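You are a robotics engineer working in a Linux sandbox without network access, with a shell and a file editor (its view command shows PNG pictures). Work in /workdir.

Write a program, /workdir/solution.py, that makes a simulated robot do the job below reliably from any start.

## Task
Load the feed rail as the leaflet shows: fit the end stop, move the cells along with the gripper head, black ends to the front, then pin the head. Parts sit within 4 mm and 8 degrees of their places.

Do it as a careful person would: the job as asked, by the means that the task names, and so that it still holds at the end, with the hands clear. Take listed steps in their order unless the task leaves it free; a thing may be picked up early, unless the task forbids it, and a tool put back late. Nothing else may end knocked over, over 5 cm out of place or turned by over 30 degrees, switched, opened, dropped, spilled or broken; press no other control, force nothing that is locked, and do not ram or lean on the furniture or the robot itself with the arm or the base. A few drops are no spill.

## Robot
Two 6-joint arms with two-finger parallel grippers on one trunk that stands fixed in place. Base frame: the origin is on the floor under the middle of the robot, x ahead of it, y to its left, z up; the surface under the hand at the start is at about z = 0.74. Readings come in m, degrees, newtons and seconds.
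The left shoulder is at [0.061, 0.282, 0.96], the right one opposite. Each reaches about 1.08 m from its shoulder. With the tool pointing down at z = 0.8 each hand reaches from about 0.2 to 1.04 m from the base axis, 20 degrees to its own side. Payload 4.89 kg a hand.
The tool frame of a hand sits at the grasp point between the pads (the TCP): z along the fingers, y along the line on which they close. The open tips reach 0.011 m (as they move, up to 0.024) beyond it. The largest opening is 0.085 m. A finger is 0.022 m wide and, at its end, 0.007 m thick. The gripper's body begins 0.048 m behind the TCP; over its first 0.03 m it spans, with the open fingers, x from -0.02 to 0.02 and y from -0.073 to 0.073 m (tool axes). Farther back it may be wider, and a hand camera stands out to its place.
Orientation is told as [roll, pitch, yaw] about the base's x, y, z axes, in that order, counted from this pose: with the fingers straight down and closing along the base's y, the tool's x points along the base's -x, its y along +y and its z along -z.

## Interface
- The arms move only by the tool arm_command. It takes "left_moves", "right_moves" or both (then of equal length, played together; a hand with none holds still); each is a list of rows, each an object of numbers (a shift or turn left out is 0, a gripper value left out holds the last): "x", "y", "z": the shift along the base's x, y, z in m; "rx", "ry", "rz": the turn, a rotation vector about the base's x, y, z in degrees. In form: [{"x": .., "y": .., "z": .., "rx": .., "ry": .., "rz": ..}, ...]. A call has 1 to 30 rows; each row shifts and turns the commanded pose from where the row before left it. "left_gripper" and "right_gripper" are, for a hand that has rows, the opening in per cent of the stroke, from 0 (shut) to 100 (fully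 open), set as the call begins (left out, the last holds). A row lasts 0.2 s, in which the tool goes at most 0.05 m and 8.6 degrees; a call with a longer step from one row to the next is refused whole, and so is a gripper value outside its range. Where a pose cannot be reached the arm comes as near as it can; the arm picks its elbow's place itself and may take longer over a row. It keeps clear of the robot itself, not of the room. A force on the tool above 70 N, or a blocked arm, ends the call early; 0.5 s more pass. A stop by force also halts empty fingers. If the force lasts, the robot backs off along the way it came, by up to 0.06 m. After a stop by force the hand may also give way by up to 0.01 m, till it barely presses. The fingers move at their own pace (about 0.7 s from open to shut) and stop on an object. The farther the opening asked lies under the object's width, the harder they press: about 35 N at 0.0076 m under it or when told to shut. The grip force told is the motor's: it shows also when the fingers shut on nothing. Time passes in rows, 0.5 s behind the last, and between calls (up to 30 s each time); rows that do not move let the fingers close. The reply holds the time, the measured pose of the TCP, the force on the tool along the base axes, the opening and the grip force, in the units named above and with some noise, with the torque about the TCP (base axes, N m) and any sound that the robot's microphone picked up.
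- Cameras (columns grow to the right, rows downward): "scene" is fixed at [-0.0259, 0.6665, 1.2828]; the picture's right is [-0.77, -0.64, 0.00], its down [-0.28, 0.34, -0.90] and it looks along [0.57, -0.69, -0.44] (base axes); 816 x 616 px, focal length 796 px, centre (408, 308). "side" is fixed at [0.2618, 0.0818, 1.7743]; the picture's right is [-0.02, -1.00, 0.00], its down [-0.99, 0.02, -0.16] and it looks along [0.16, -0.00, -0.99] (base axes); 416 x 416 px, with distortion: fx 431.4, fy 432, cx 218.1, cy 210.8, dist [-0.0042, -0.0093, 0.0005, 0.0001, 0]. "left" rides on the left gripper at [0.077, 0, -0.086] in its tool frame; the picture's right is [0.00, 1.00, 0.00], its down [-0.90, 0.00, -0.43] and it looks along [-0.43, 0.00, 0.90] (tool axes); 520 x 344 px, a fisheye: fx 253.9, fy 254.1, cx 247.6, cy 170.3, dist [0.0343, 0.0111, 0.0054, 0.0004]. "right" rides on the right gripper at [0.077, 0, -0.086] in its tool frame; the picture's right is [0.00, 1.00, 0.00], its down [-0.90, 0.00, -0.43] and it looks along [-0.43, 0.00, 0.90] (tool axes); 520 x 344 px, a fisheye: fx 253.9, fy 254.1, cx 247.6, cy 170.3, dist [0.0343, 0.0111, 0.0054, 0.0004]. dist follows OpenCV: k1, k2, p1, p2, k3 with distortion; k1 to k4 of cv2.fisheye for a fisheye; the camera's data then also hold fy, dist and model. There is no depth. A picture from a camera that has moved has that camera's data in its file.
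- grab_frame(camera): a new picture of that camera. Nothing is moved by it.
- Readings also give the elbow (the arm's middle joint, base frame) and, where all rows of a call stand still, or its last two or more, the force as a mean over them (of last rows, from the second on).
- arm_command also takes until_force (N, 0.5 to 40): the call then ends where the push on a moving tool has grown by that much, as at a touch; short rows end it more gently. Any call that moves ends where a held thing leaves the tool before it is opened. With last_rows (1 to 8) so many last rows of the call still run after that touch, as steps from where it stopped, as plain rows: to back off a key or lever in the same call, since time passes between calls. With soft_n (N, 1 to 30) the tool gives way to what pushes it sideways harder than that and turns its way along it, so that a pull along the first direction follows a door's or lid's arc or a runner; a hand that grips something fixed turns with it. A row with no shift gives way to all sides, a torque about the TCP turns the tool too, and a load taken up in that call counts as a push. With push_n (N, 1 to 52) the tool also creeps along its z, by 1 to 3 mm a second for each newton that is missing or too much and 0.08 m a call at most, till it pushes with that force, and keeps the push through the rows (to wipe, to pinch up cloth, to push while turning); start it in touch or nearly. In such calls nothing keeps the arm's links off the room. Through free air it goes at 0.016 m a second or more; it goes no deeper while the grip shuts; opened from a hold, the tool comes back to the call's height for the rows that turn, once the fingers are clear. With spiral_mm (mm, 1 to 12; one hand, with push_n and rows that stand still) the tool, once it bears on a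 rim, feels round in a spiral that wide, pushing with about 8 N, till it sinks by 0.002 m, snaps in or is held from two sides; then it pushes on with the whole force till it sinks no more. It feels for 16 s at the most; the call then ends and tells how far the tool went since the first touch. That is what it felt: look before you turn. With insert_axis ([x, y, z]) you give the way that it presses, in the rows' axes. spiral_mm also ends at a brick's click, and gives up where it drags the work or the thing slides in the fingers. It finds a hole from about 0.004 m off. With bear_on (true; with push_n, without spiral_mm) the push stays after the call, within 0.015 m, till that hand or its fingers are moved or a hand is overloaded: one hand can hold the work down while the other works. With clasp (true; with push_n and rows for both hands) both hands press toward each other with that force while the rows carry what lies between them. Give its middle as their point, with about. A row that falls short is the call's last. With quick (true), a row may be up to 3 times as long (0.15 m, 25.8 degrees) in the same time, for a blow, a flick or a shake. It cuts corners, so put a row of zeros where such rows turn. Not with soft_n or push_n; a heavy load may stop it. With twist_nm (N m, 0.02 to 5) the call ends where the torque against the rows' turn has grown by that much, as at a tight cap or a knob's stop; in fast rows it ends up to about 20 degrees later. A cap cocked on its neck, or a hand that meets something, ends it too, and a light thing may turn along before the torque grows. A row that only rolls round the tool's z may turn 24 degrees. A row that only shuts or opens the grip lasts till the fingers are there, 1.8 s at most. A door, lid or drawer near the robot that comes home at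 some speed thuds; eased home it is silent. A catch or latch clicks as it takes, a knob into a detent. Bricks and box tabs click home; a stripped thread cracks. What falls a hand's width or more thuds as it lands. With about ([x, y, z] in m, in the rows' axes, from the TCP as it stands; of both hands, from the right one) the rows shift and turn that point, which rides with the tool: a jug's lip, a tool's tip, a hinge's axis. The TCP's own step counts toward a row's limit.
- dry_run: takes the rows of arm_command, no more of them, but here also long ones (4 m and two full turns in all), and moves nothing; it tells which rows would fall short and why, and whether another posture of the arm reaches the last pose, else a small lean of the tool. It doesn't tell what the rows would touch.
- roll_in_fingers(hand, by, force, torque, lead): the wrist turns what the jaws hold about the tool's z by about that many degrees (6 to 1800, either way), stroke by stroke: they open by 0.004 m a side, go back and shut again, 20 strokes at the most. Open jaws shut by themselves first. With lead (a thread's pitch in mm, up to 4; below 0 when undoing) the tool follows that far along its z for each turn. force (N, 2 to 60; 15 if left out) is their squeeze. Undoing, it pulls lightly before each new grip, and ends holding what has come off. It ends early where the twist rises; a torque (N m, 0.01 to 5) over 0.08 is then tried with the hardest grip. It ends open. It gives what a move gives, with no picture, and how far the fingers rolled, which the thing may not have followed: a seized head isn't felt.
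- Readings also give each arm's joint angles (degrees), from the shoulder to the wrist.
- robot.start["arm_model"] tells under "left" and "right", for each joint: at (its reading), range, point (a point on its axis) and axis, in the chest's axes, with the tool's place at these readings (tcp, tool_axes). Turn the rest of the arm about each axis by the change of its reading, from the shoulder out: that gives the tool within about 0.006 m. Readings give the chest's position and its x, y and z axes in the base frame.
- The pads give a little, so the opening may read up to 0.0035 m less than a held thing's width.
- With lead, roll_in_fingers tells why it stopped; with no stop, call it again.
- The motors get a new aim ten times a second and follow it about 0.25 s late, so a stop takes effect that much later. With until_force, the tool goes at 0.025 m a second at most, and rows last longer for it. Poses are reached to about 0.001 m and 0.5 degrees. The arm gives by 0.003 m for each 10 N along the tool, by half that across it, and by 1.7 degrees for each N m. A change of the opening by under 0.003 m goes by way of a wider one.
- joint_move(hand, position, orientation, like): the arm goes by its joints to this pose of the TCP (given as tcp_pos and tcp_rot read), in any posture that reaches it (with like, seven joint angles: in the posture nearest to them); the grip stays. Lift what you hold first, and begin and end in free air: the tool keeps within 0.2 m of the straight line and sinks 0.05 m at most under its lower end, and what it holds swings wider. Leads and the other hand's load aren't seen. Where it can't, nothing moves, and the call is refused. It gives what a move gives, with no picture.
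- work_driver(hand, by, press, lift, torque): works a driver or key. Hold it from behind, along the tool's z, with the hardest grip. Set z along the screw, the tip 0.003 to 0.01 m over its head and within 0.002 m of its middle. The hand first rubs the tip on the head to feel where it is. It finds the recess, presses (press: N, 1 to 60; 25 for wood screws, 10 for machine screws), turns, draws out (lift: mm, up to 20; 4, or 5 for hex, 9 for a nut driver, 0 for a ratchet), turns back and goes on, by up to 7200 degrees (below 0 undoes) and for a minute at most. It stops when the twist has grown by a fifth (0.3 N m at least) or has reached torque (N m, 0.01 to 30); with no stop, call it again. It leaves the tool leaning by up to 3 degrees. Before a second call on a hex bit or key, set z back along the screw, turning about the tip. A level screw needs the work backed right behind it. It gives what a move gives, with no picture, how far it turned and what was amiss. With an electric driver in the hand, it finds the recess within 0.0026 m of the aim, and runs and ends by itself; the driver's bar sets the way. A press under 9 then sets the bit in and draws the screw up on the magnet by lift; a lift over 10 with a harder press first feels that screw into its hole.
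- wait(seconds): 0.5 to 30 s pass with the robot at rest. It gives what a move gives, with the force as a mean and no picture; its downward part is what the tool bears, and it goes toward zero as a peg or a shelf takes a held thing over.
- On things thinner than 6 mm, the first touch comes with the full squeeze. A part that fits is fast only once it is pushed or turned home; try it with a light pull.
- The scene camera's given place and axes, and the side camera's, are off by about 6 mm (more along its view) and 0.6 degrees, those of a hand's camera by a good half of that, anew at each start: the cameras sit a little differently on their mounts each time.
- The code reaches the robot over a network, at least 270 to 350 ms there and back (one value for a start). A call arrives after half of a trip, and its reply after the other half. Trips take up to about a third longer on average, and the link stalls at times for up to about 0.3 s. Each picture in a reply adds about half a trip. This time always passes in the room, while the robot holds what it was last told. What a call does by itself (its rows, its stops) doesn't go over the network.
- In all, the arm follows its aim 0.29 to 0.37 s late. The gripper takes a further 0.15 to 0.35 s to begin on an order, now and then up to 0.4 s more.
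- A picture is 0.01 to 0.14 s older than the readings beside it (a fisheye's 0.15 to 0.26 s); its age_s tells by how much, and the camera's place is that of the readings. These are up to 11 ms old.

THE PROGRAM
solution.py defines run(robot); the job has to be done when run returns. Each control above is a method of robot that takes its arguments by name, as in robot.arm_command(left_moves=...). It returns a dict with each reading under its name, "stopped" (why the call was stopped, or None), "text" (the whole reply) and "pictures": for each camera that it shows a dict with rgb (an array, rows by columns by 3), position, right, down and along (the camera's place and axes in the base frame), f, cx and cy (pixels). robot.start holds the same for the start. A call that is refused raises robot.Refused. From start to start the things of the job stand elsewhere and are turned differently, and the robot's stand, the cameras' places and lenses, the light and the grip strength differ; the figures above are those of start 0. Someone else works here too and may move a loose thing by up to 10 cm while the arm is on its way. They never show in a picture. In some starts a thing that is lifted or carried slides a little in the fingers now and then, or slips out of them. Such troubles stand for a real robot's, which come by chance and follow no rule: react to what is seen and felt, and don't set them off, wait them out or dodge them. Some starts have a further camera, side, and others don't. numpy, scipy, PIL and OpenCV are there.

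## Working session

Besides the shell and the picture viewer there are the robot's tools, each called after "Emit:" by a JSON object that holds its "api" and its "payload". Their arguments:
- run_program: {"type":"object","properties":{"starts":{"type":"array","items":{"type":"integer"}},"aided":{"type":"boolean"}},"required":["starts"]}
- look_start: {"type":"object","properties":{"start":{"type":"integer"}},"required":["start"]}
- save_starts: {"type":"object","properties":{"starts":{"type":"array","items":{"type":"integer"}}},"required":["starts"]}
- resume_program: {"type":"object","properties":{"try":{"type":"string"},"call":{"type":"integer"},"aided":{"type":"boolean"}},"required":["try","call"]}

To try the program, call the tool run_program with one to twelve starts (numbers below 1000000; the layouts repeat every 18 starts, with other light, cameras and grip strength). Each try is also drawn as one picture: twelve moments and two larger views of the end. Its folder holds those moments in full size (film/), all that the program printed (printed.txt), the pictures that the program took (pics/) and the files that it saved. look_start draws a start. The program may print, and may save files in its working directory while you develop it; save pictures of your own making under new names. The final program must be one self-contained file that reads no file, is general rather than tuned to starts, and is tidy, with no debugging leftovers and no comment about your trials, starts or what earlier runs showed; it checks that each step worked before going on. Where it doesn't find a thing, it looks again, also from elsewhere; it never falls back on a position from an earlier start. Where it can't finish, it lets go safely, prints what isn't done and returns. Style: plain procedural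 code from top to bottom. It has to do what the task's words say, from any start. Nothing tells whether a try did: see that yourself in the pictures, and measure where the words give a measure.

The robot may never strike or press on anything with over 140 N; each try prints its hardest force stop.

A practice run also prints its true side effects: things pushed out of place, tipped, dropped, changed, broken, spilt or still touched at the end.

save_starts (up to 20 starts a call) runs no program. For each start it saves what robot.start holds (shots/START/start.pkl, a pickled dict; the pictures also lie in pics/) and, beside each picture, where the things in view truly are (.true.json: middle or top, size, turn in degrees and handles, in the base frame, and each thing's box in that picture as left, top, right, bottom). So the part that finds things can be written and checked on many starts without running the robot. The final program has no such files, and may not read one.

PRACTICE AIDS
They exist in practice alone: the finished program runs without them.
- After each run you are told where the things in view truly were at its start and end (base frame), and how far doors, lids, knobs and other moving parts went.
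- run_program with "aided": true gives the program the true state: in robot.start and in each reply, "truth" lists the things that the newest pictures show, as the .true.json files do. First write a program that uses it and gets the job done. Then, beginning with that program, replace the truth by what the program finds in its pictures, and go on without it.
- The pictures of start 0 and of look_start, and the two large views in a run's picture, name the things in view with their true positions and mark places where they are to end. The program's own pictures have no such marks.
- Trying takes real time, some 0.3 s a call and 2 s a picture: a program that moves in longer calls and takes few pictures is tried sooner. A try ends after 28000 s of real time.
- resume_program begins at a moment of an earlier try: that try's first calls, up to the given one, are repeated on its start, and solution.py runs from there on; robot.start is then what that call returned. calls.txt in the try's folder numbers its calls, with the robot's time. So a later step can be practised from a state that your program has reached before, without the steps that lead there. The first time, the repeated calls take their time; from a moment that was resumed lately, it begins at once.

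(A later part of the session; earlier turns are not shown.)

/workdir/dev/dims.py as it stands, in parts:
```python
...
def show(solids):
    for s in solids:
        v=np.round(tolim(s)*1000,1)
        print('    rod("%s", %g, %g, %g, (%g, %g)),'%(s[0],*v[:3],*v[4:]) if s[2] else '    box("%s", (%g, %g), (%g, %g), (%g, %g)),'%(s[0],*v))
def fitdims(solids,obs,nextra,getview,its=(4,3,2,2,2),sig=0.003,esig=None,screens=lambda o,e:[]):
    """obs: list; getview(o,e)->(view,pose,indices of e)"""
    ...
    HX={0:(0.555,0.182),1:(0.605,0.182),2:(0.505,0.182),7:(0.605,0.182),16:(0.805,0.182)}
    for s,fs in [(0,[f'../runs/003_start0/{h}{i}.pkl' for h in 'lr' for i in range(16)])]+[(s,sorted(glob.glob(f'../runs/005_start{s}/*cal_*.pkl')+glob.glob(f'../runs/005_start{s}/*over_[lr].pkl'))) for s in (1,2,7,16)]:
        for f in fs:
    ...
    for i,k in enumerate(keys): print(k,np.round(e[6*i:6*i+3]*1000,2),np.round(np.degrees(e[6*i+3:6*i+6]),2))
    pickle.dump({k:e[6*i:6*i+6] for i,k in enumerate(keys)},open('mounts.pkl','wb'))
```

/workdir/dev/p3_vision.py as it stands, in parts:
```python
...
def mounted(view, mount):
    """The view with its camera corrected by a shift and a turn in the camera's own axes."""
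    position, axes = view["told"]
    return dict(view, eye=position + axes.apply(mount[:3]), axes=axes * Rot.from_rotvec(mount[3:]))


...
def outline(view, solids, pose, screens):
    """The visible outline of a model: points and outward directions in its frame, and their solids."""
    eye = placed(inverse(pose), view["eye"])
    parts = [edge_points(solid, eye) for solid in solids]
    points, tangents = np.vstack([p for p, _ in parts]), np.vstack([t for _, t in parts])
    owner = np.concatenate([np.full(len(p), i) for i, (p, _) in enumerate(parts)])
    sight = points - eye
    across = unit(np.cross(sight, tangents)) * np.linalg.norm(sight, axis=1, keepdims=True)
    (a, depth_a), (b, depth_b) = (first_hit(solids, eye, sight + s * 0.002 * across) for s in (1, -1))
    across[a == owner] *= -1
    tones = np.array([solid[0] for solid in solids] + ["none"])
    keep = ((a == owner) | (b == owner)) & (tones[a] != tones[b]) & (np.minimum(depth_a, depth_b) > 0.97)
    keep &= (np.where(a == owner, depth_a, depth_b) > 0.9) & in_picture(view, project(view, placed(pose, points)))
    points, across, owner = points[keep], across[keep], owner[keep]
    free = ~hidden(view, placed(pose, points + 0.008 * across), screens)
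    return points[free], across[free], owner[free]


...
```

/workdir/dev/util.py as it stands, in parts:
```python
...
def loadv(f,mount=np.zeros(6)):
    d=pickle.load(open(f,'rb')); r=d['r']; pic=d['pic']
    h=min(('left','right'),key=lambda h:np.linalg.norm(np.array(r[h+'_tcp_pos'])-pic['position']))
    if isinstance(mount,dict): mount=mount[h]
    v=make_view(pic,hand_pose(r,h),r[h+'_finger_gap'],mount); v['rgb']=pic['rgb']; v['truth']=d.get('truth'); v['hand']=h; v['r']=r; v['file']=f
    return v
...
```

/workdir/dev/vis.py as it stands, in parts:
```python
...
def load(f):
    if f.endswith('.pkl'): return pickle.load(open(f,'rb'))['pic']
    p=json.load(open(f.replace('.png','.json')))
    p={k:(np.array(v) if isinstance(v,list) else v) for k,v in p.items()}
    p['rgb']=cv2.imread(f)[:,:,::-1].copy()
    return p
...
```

```bash
cd /workdir/dev; cat > p2_models.py <<'E'
RAIL = [
    box("dark", (-54.6, 95.8), (-204.1, 224.5), (1.4, 6)),
    box("dark", (-41, 67), (-179, 210), (41, 55)),
    box("dark", (-41, -36.3), (-178.5, 209.5), (55, 61)),
    box("dark", (36.3, 41), (-178.5, 210), (55, 67)),
    box("light", (66, 90.2), (22, 47.8), (8, 74.8)),
    rod("dark", 77.8, 34.7, 5.3, (74.7, 74.9)),
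    box("light", (51.9, 62.1), (14, 165), (61.6, 61.8)),
    box("light", (46, 66), (4.6, 12.5), (73.1, 73.3)),
    rod("light", -44.8, -192.4, 4.6, (8.9, 9.1)),
    rod("light", 86.2, -192.4, 4.6, (8.9, 9.1)),
    rod("light", -44.8, 212.8, 4.6, (8.9, 9.1)),
    rod("light", 86.2, 212.8, 4.6, (8.9, 9.1)),
    box("skip", (-7, 7), (-128, 10), (80, 90)),
    box("skip", (-11, 11), (-32, -11), (88, 105)),
    box("skip", (-11, 11), (-108, -87), (88, 105)),
    box("skip", (11, 44), (-27, -16), (92, 103)),
    box("skip", (11, 44), (-103, -92), (92, 103)),
    box("skip", (44, 65), (-32, -11), (55, 114)),
    box("skip", (44, 65), (-108, -87), (55, 114)),
]
HEAD = [
    box("light", (-21.8, 62.6), (168, 199.4), (78, 104)),
    box("light", (62.6, 90.2), (170.1, 197.7), (78, 91.5)),
    rod("dark", 0, 184, 10.8, (104, 134.6)),
    rod("dark", 77.8, 184, 4.8, (91.4, 91.6)),
    rod("dark", 51.8, 184, 1.5, (106.4, 106.6)),
    rod("dark", 31.8, 184, 1.5, (106.4, 106.6)),
    box("dark", (-27, 27), (160, 183), (58, 78)),
    box("skip", (45, 69), (166, 202), (58, 78)),
]


E
python3 - <<'E'
s=open('p3_vision.py').read()
s=s.replace('''    keep &= (np.where(a == owner''','''    keep &= (tones[a] != "skip") & (tones[b] != "skip")
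    keep &= (np.where(a == owner''')
open('p3_vision.py','w').write(s)
E
cat > dims2.py <<'E'
from dims import *
obs=[]; keys=[]
HX={0:(0.555,0.182),1:(0.605,0.182),2:(0.505,0.182),7:(0.605,0.182),16:(0.805,0.182)}
M=pickle.load(open('mounts.pkl','rb'))
for s,fs in [(0,[f'../runs/003_start0/{h}{i}.pkl' for h in 'lr' for i in range(16)])]+[(s,sorted(glob.glob(f'../runs/005_start{s}/*cal_*.pkl')+glob.glob(f'../runs/005_start{s}/*over_[lr].pkl'))) for s in (1,2,7,16)]:
    for f in fs:
        v=loadv(f); k=(s,v['hand'])
        if k not in keys: keys.append(k)
        obs.append((v,keys.index(k),np.array([HX[s][0]-0.0228,HX[s][1]-0.182,0.74])))
n=len(keys)
for mode in ('intr','kin','plain'):
    def gv(o,e):
        x=e[9*o[1]:9*o[1]+9]; v=mounted(o[0],M[keys[o[1]]]+x[:6]); p=o[2]
        if mode=='intr': v['focal']=v['focal']*(1+x[6]); v['middle']=v['middle']+100*x[7:9]
        if mode=='kin': p=p+x[6:9]
        return v,(p,Rot.identity()),range(9*o[1],9*o[1]+9)
    cur,e=fitdims(RAIL+HEAD,obs,9*n,gv,its=(3,2,2),sig=0.001,esig=np.full(9*n,0.02 if mode!='kin' else 0.005))
    for i,k in enumerate(keys):
        x=e[9*i:9*i+9]; m=M[k]+x[:6]; print(k,np.round(m[:3]*1000,2),np.round(np.degrees(m[3:]),2),np.round(x[6:]*(100 if mode=='intr' else 1000),2))
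show([c for c in cur if c[0]!='skip'])
pickle.dump({k:M[k]+e[9*i:9*i+6] for i,k in enumerate(keys)},open('mounts2.pkl','wb'))
E
export OMP_NUM_THREADS=1; time python3 dims2.py
```

```text
3 36646 0.2515987564008436
2 32371 0.23313117677441655
2 34865 0.2345778974721103
[(0, 6077, 0.21), (1, 1161, 0.21), (2, 992, 0.3), (3, 136, 0.24), (4, 1885, 0.38), (5, 2448, 0.29), (6, 9694, 0.23), (7, 1672, 0.25), (8, 1063, 0.23), (9, 942, 0.31), (10, 722, 0.21), (11, 479, 0.2), (19, 2583, 0.19), (20, 977, 0.28), (21, 1929, 0.21), (23, 1101, 0.28), (24, 996, 0.25), (25, 8, 1.06)]
(0, 'left') [ 2.42 -0.71 -3.12] [ 0.01 -0.37  0.12] [ 0.51 -0.73 -0.55]
(0, 'right') [-1.02 -4.54 -0.12] [ 0.22 -0.83 -0.54] [-0.41 -5.24 -2.13]
(1, 'right') [-1.54 -3.15 -3.16] [-0.22 -0.01  0.04] [ 0.46 -0.31  0.24]
(1, 'left') [-2.8  -0.37 -2.45] [0.22 0.25 0.01] [ 0.62  0.31 -1.07]
(2, 'right') [ 0.11 -3.59  0.27] [ 0.18 -0.77 -0.07] [-0.37 -3.33 -1.28]
(2, 'left') [-1.15 -2.48  1.23] [-0.46  0.07 -0.01] [0.52 0.85 0.64]
(7, 'right') [-0.81  0.09 -2.35] [ 0.56 -1.08  0.16] [-0.35 -3.12 -1.89]
(7, 'left') [-1.27 -4.05  3.8 ] [-0.06  0.01  0.31] [0.48 0.27 1.02]
(16, 'right') [-3.04 -1.32  0.78] [-0.12  0.07  0.14] [ 0.52 -0.2   0.29]
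(16, 'left') [-2.65 -1.14  0.27] [-0.08  0.18 -0.08] [ 0.42 -0.33 -1.34]
3 36646 0.19301551523858324
2 32567 0.17546669289237632
2 37155 0.1781913038453425
[(0, 6468, 0.15), (1, 1164, 0.14), (2, 1003, 0.13), (3, 136, 0.12), (4, 1891, 0.21), (5, 2440, 0.21), (6, 9690, 0.21), (7, 1664, 0.15), (8, 1077, 0.16), (9, 952, 0.15), (10, 728, 0.2), (11, 484, 0.16), (19, 2595, 0.15), (20, 976, 0.2), (21, 1959, 0.16), (22, 1824, 0.21), (23, 1091, 0.27), (24, 1000, 0.23), (25, 13, 1.08)]
(0, 'left') [ 2.58 -0.42 -2.79] [-0.07 -0.26  0.14] [-0.32 -0.3   0.82]
(0, 'right') [ 0.08 -2.63 -2.15] [-0.03  0.18 -0.37] [0.83 1.13 0.79]
(1, 'right') [-0.84 -2.38 -2.27] [-0.09 -0.12  0.07] [ 0.51 -0.03  0.06]
(1, 'left') [-2.81 -0.18 -1.51] [0.1  0.15 0.01] [-0.77 -0.3   0.4 ]
(2, 'right') [ 0.93 -3.39 -1.43] [-0.05 -0.07  0.01] [-0.14  1.23  0.07]
(2, 'left') [-1.4  -1.9   1.92] [-0.22 -0.17  0.02] [-0.28 -0.72  0.66]
(7, 'right') [-0.17  0.95 -4.34] [ 0.23 -0.37  0.28] [0.15 1.47 0.56]
(7, 'left') [-1.55 -3.16  3.93] [ 0.29 -0.06  0.35] [-0.16 -0.41  1.02]
(16, 'right') [-2.49 -0.44  1.69] [ 0.04 -0.08  0.17] [ 0.42 -0.27  0.33]
(16, 'left') [-2.64 -0.78  0.51] [-0.25  0.21 -0.09] [-0.71 -0.31  0.47]
3 36646 0.27029939351478904
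2 32473 0.2514789011137649
2 34976 0.2539943472738031
[(0, 6097, 0.21), (1, 1162, 0.25), (2, 997, 0.33), (3, 136, 0.21), (4, 1885, 0.4), (5, 2448, 0.29), (6, 9724, 0.25), (7, 1674, 0.29), (8, 1045, 0.24), (9, 941, 0.32), (10, 731, 0.21), (11, 481, 0.2), (19, 2594, 0.22), (20, 979, 0.29), (21, 1968, 0.25), (23, 1097, 0.34), (24, 1007, 0.3), (25, 10, 1.07)]
(0, 'left') [ 2.28 -0.6  -1.8 ] [-0.09 -0.17  0.13] [0. 0. 0.]
(0, 'right') [ 0.3  -3.96 -1.16] [-0.14  0.09 -0.5 ] [0. 0. 0.]
(1, 'right') [-0.9  -3.01 -1.8 ] [-0.14 -0.05  0.02] [0. 0. 0.]
(1, 'left') [-3.07 -0.16 -0.52] [0.01 0.25 0.  ] [0. 0. 0.]
(2, 'right') [ 0.58 -3.46 -0.61] [-0.09 -0.09 -0.01] [0. 0. 0.]
(2, 'left') [-1.43 -2.56  2.82] [-0.33 -0.05 -0.  ] [0. 0. 0.]
(7, 'right') [-0.46  0.25 -3.22] [ 0.17 -0.42  0.26] [0. 0. 0.]
(7, 'left') [-1.43 -4.11  5.24] [ 0.16 -0.01  0.32] [0. 0. 0.]
(16, 'right') [-2.38 -1.11  2.35] [-0.02  0.    0.12] [0. 0. 0.]
(16, 'left') [-2.8  -0.91  1.52] [-0.35  0.3  -0.09] [0. 0. 0.]
    box("dark", (-54.7, 95.8), (-204.1, 224.6), (1.5, 5.9)),
    box("dark", (-41.5, 66.4), (-179.2, 210.1), (40.9, 54.6)),
    box("dark", (-41.4, -36.5), (-178.4, 209.4), (55.1, 60.7)),
    box("dark", (36.9, 41.5), (-178.4, 210.1), (55, 66.9)),
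    box("light", (66.7, 90.2), (22.5, 47.7), (8, 74.8)),
    rod("dark", 77.7, 35.2, 5.3, (74.3, 74.5)),
    box("light", (51.9, 62.1), (14.8, 162.6), (61.6, 61.6)),
    box("light", (45.8, 65.7), (4.5, 12.4), (73.3, 73.3)),
    rod("light", -44.6, -192.4, 4.6, (8.9, 9.1)),
    rod("light", 86.5, -192.4, 4.7, (8.7, 8.9)),
    rod("light", -45.2, 213.1, 4.5, (9.3, 9.5)),
    rod("light", 85.8, 212.8, 4.4, (9.4, 9.6)),
    box("light", (-21.9, 62.7), (168, 199.4), (77.7, 104)),
    box("light", (62.6, 90.1), (171.3, 197.5), (78.1, 91.7)),
    rod("dark", -0.2, 183.8, 10.6, (105.8, 134.7)),
    rod("dark", 77.8, 184, 4.8, (91.4, 91.6)),
    rod("dark", 51.6, 183.9, 1.7, (107.5, 107.7)),
    rod("dark", 31.7, 183.9, 1.6, (107.5, 107.7)),
    box("dark", (-27, 27), (160, 182.8), (58, 77.8)),
real	1m37.880s
user	1m27.245s
sys	0m1.245s
```

```bash
cd /workdir; ls; ls dev runs; cat dev/p1_head.py dev/p2_models.py dev/p3_vision.py
```

```text
dev
pics
runs
shots
solution.py
start0
truth.py
v
dev:
ba.py
base.py
dims.py
dims2.py
e1.py
e2.py
e3.py
e4.py
e5.py
m0.pkl
mounts.pkl
mounts2.pkl
p1_head.py
p2_models.py
p3_vision.py
sw.py
t1.py
util.py
vis.py

runs:
002_start0
003_start0
004_start0
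005_start1
005_start16
005_start2
005_start7
006_start7
"""Load the feed rail: end stop, 3 white cells, divider, 3 orange cells, lock pin.

Everything is found with the two hand cameras, by fitting simple solid models
to the edges in their pictures. A pose is a pair (position, Rotation).
"""
import cv2
import numpy as np
from scipy.optimize import least_squares
from scipy.spatial.transform import Rotation as Rot

MM = 0.001
X, Y, Z = np.eye(3)


def box(tone, x, y, z):
    """A block between the given limits, in mm."""
    return tone, np.array([x, y, z]).T * MM, False


def rod(tone, x, y, radius, z):
    """A cylinder along z, in mm."""
    return tone, np.array([(x - radius, x + radius), (y - radius, y + radius), z]).T * MM, True


RAIL = [
    box("dark", (-54.6, 95.8), (-204.1, 224.5), (1.4, 6)),
    box("dark", (-41, 67), (-179, 210), (41, 55)),
    box("dark", (-41, -36.3), (-178.5, 209.5), (55, 61)),
    box("dark", (36.3, 41), (-178.5, 210), (55, 67)),
    box("light", (66, 90.2), (22, 47.8), (8, 74.8)),
    rod("dark", 77.8, 34.7, 5.3, (74.7, 74.9)),
    box("light", (51.9, 62.1), (14, 165), (61.6, 61.8)),
    box("light", (46, 66), (4.6, 12.5), (73.1, 73.3)),
    rod("light", -44.8, -192.4, 4.6, (8.9, 9.1)),
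    rod("light", 86.2, -192.4, 4.6, (8.9, 9.1)),
    rod("light", -44.8, 212.8, 4.6, (8.9, 9.1)),
    rod("light", 86.2, 212.8, 4.6, (8.9, 9.1)),
    box("skip", (-7, 7), (-128, 10), (80, 90)),
    box("skip", (-11, 11), (-32, -11), (88, 105)),
    box("skip", (-11, 11), (-108, -87), (88, 105)),
    box("skip", (11, 44), (-27, -16), (92, 103)),
    box("skip", (11, 44), (-103, -92), (92, 103)),
    box("skip", (44, 65), (-32, -11), (55, 114)),
    box("skip", (44, 65), (-108, -87), (55, 114)),
]
HEAD = [
    box("light", (-21.8, 62.6), (168, 199.4), (78, 104)),
    box("light", (62.6, 90.2), (170.1, 197.7), (78, 91.5)),
    rod("dark", 0, 184, 10.8, (104, 134.6)),
    rod("dark", 77.8, 184, 4.8, (91.4, 91.6)),
    rod("dark", 51.8, 184, 1.5, (106.4, 106.6)),
    rod("dark", 31.8, 184, 1.5, (106.4, 106.6)),
    box("dark", (-27, 27), (160, 183), (58, 78)),
    box("skip", (45, 69), (166, 202), (58, 78)),
]


HUES = {"red": (0, 13), "orange": (26, 11), "yellow": (49, 13), "blue": (224, 22)}


def unit(v):
    return v / (np.linalg.norm(v, axis=-1, keepdims=True) + 1e-12)


def turn(axis, degrees):
    return Rot.from_rotvec(np.multiply(axis, degrees), degrees=True)


def placed(pose, points):
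    return pose[0] + pose[1].apply(points)


def combined(outer, inner):
    return placed(outer, inner[0]), outer[1] * inner[1]


def inverse(pose):
    return -pose[1].inv().apply(pose[0]), pose[1].inv()


def tip_reach(gap):
    """How far the finger tips stand out beyond the TCP at this opening."""
    return 0.024 - 0.013 * (max(gap, 0) / 0.085) ** 2.3


def finger_solids(gap):
    """The gripper in its own frame: x ahead when it points down, z up."""
    g, tip = gap / 2 / MM, tip_reach(gap) / MM
    solids = [box("dark", (-18, 18), (-75, 75), (57, 100))]
    for s in (-1, 1):
        solids.append(box("dark", (-11, 11), sorted((s * g, s * (g + 12))), (-tip, 39 - tip)))
        solids.append(box("dark", (-14, 14), sorted((s * (g + 2), s * (g + 36))), (35 - tip, 60)))
    return solids


def tone_maps(rgb):
    """Per tone, how much each pixel looks like it; the grey table sets the white balance."""
    image = cv2.GaussianBlur(rgb.astype(np.float32), (0, 0), 0.7)
    grey = image.mean(2)
    plain = (np.ptp(image, axis=2) < 0.3 * grey) & (grey > np.percentile(grey, 55))
    image /= np.median(image[plain] if plain.any() else image.reshape(-1, 3), axis=0) + 1
    hue, _, value = cv2.split(cv2.cvtColor(image, cv2.COLOR_RGB2HSV))
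    colour = np.ptp(image, axis=2) / (value + 0.1)
    maps = {"rgb": image, "light": image.mean(2), "dark": 1 - value, "white": image.min(2)}
    for tone, (middle, width) in HUES.items():
        maps[tone] = colour * np.exp(-(((hue - middle + 180) % 360 - 180) / width) ** 4)
    return maps


def mounted(view, mount):
    """The view with its camera corrected by a shift and a turn in the camera's own axes."""
    position, axes = view["told"]
    return dict(view, eye=position + axes.apply(mount[:3]), axes=axes * Rot.from_rotvec(mount[3:]))


def make_view(picture, hand_pose, gap, mount):
    axes = Rot.from_matrix(np.column_stack([picture[k] for k in ("right", "down", "along")]))
    view = {
        "told": (np.array(picture["position"]), axes),
        "focal": np.array([picture["f"], picture["fy"]]),
        "middle": np.array([picture["cx"], picture["cy"]]),
        "dist": np.r_[np.array(picture["dist"])[::-1], 1],
        "maps": tone_maps(picture["rgb"]),
        "fingers": (finger_solids(gap), hand_pose),
    }
    return mounted(view, mount)


def project(view, points):
    d = (points - view["eye"]) @ view["axes"].as_matrix()
    r = np.hypot(d[..., :1], d[..., 1:2]) + 1e-12
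    angle = np.minimum(np.arctan2(r, d[..., 2:]), 1.6)
    return view["middle"] + view["focal"] * d[..., :2] / r * angle * np.polyval(view["dist"], angle ** 2)


def rays(view, pixels):
    xy = (pixels - view["middle"]) / view["focal"]
    angle = r = np.linalg.norm(xy, axis=-1, keepdims=True) + 1e-12
    for _ in range(6):
        angle = r / np.polyval(view["dist"], angle ** 2)
    return np.concatenate([xy / r * np.sin(angle), np.cos(angle)], -1) @ view["axes"].as_matrix().T


def in_picture(view, pixels):
    rows, columns = view["maps"]["light"].shape
    inside = ((pixels > 3) & (pixels < [columns - 4, rows - 4])).all(-1)
    return inside & (np.linalg.norm((pixels - view["middle"]) / view["focal"], axis=-1) < 1.0)


def sample(view, tone, pixels):
    """Values of a tone map at an (n, m, 2) array of pixels."""
    return cv2.remap(view["maps"][tone], pixels.astype(np.float32), None, cv2.INTER_LINEAR,
                     borderMode=cv2.BORDER_REPLICATE)


def first_hit(solids, eye, directions):
    """For each ray, the index of the first solid that it meets (-1: none) and how far that is."""
    d = np.where(np.abs(directions) < 1e-9, 1e-9, directions)
    index, depth = np.full(len(d), -1), np.full(len(d), np.inf)
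    for i, (_, limits, is_round) in enumerate(solids):
        a, b = (limits[0] - eye) / d, (limits[1] - eye) / d
        enter, leave = np.minimum(a, b).max(1), np.maximum(a, b).min(1)
        if is_round:
            offset, radius = (eye - limits.mean(0))[:2], np.ptp(limits[:, 0]) / 2
            square, half = (d[:, :2] ** 2).sum(1), d[:, :2] @ offset
            root = np.sqrt(np.maximum(half ** 2 - square * (offset @ offset - radius ** 2), 0))
            enter, leave = np.maximum(enter, (-half - root) / square), np.minimum(leave, (root - half) / square)
        hit = (enter < leave) & (enter > 0) & (enter < depth)
        index[hit], depth[hit] = i, enter[hit]
    return index, depth


def hidden(view, points, screens=()):
    """Which points lie behind the fingers or behind the given (solids, pose) pairs."""
    result = np.zeros(len(points), bool)
    for solids, pose in [view["fingers"], *screens]:
        eye = placed(inverse(pose), view["eye"])
        result |= first_hit(solids, eye, placed(inverse(pose), points) - eye)[1] < 0.99
    return result


def edge_points(solid, eye):
    """Points along the edges of a solid as seen from the eye, with the edges' directions."""
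    _, limits, is_round = solid
    middle, half = limits.mean(0), np.ptp(limits, axis=0) / 2
    step = np.linalg.norm(eye - middle) / 90
    points, tangents, lines = [], [], []
    if is_round:
        angle = np.linspace(0, 2 * np.pi, int(2 * np.pi * half[0] / step) + 8, endpoint=False)
        radial = np.column_stack([np.cos(angle), np.sin(angle), 0 * angle])
        for s in (-1, 1):
            points.append(middle + radial * half[0] + s * half[2] * Z)
            tangents.append(np.cross(Z, radial))
            away = eye - middle
            a = np.arctan2(away[1], away[0]) + s * np.arccos(min(half[0] / (np.hypot(*away[:2]) + 1e-9), 1))
            lines.append((middle + half[0] * np.array([np.cos(a), np.sin(a), 0]), 2))
    else:
        lines = [(middle + half * np.roll([0, a, b], axis), axis)
                 for axis in range(3) for a in (-1, 1) for b in (-1, 1)]
    for centre, axis in lines:
        count = min(int(2 * half[axis] / step), 40)
        along = np.linspace(-half[axis], half[axis], count + 2)[1:-1]
        points.append(centre + np.outer(along, np.eye(3)[axis]))
        tangents.append(np.tile(np.eye(3)[axis], (count, 1)))
    return np.vstack(points), np.vstack(tangents)


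def outline(view, solids, pose, screens):
    """The visible outline of a model: points and outward directions in its frame, and their solids."""
    eye = placed(inverse(pose), view["eye"])
    parts = [edge_points(solid, eye) for solid in solids]
    points, tangents = np.vstack([p for p, _ in parts]), np.vstack([t for _, t in parts])
    owner = np.concatenate([np.full(len(p), i) for i, (p, _) in enumerate(parts)])
    sight = points - eye
    across = unit(np.cross(sight, tangents)) * np.linalg.norm(sight, axis=1, keepdims=True)
    (a, depth_a), (b, depth_b) = (first_hit(solids, eye, sight + s * 0.002 * across) for s in (1, -1))
    across[a == owner] *= -1
    tones = np.array([solid[0] for solid in solids] + ["none"])
    keep = ((a == owner) | (b == owner)) & (tones[a] != tones[b]) & (np.minimum(depth_a, depth_b) > 0.97)
    keep &= (tones[a] != "skip") & (tones[b] != "skip")
    keep &= (np.where(a == owner, depth_a, depth_b) > 0.9) & in_picture(view, project(view, placed(pose, points)))
    points, across, owner = points[keep], across[keep], owner[keep]
    free = ~hidden(view, placed(pose, points + 0.008 * across), screens)
    return points[free], across[free], owner[free]


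def match_edges(view, solids, pose, reach, screens=()):
    """Pair a model's outline with the picture's edges within reach (pixels)."""
    points, across, owner = outline(view, solids, pose, screens)
    pixels = project(view, placed(pose, points))
    normals = unit(project(view, placed(pose, points + 0.002 * across)) - pixels)
    shift, found = np.zeros(len(points)), np.zeros(len(points), bool)
    steps = np.arange(-reach - 1.5, reach + 1.6, 0.5)
    tones = np.array([solid[0] for solid in solids])[owner]
    for tone in set(tones):
        group = tones == tone
        track = pixels[group, None] + steps[:, None] * normals[group, None]
        like, rgb = sample(view, tone, track), sample(view, "rgb", track)
        drop = like[:, :-6] - like[:, 6:]
        slope = np.linalg.norm(rgb[:, 2:] - rgb[:, :-2], axis=2)
        merit = np.clip(drop, 0, 0.25) * slope[:, 2:-2] * np.exp(-(steps[3:-3] / (reach + 1)) ** 2)
        row, k = np.arange(len(track)), merit.argmax(1)
        found[group] = drop[row, k] > 0.08
        near = np.clip(k[:, None] + np.arange(5), 0, slope.shape[1] - 1)
        weight = np.take_along_axis(slope, near, 1) ** 4 + 1e-12
        shift[group] = (weight * steps[1:-1][near]).sum(1) / weight.sum(1)
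    return {"points": points[found], "normals": normals[found], "owner": owner[found], "count": len(points),
            "pixels": (pixels + shift[:, None] * normals)[found], "close": np.sum(found & (np.abs(shift) < 1.2))}


def edge_errors(view, pose, match):
    return ((project(view, placed(pose, match["points"])) - match["pixels"]) * match["normals"]).sum(1)
```

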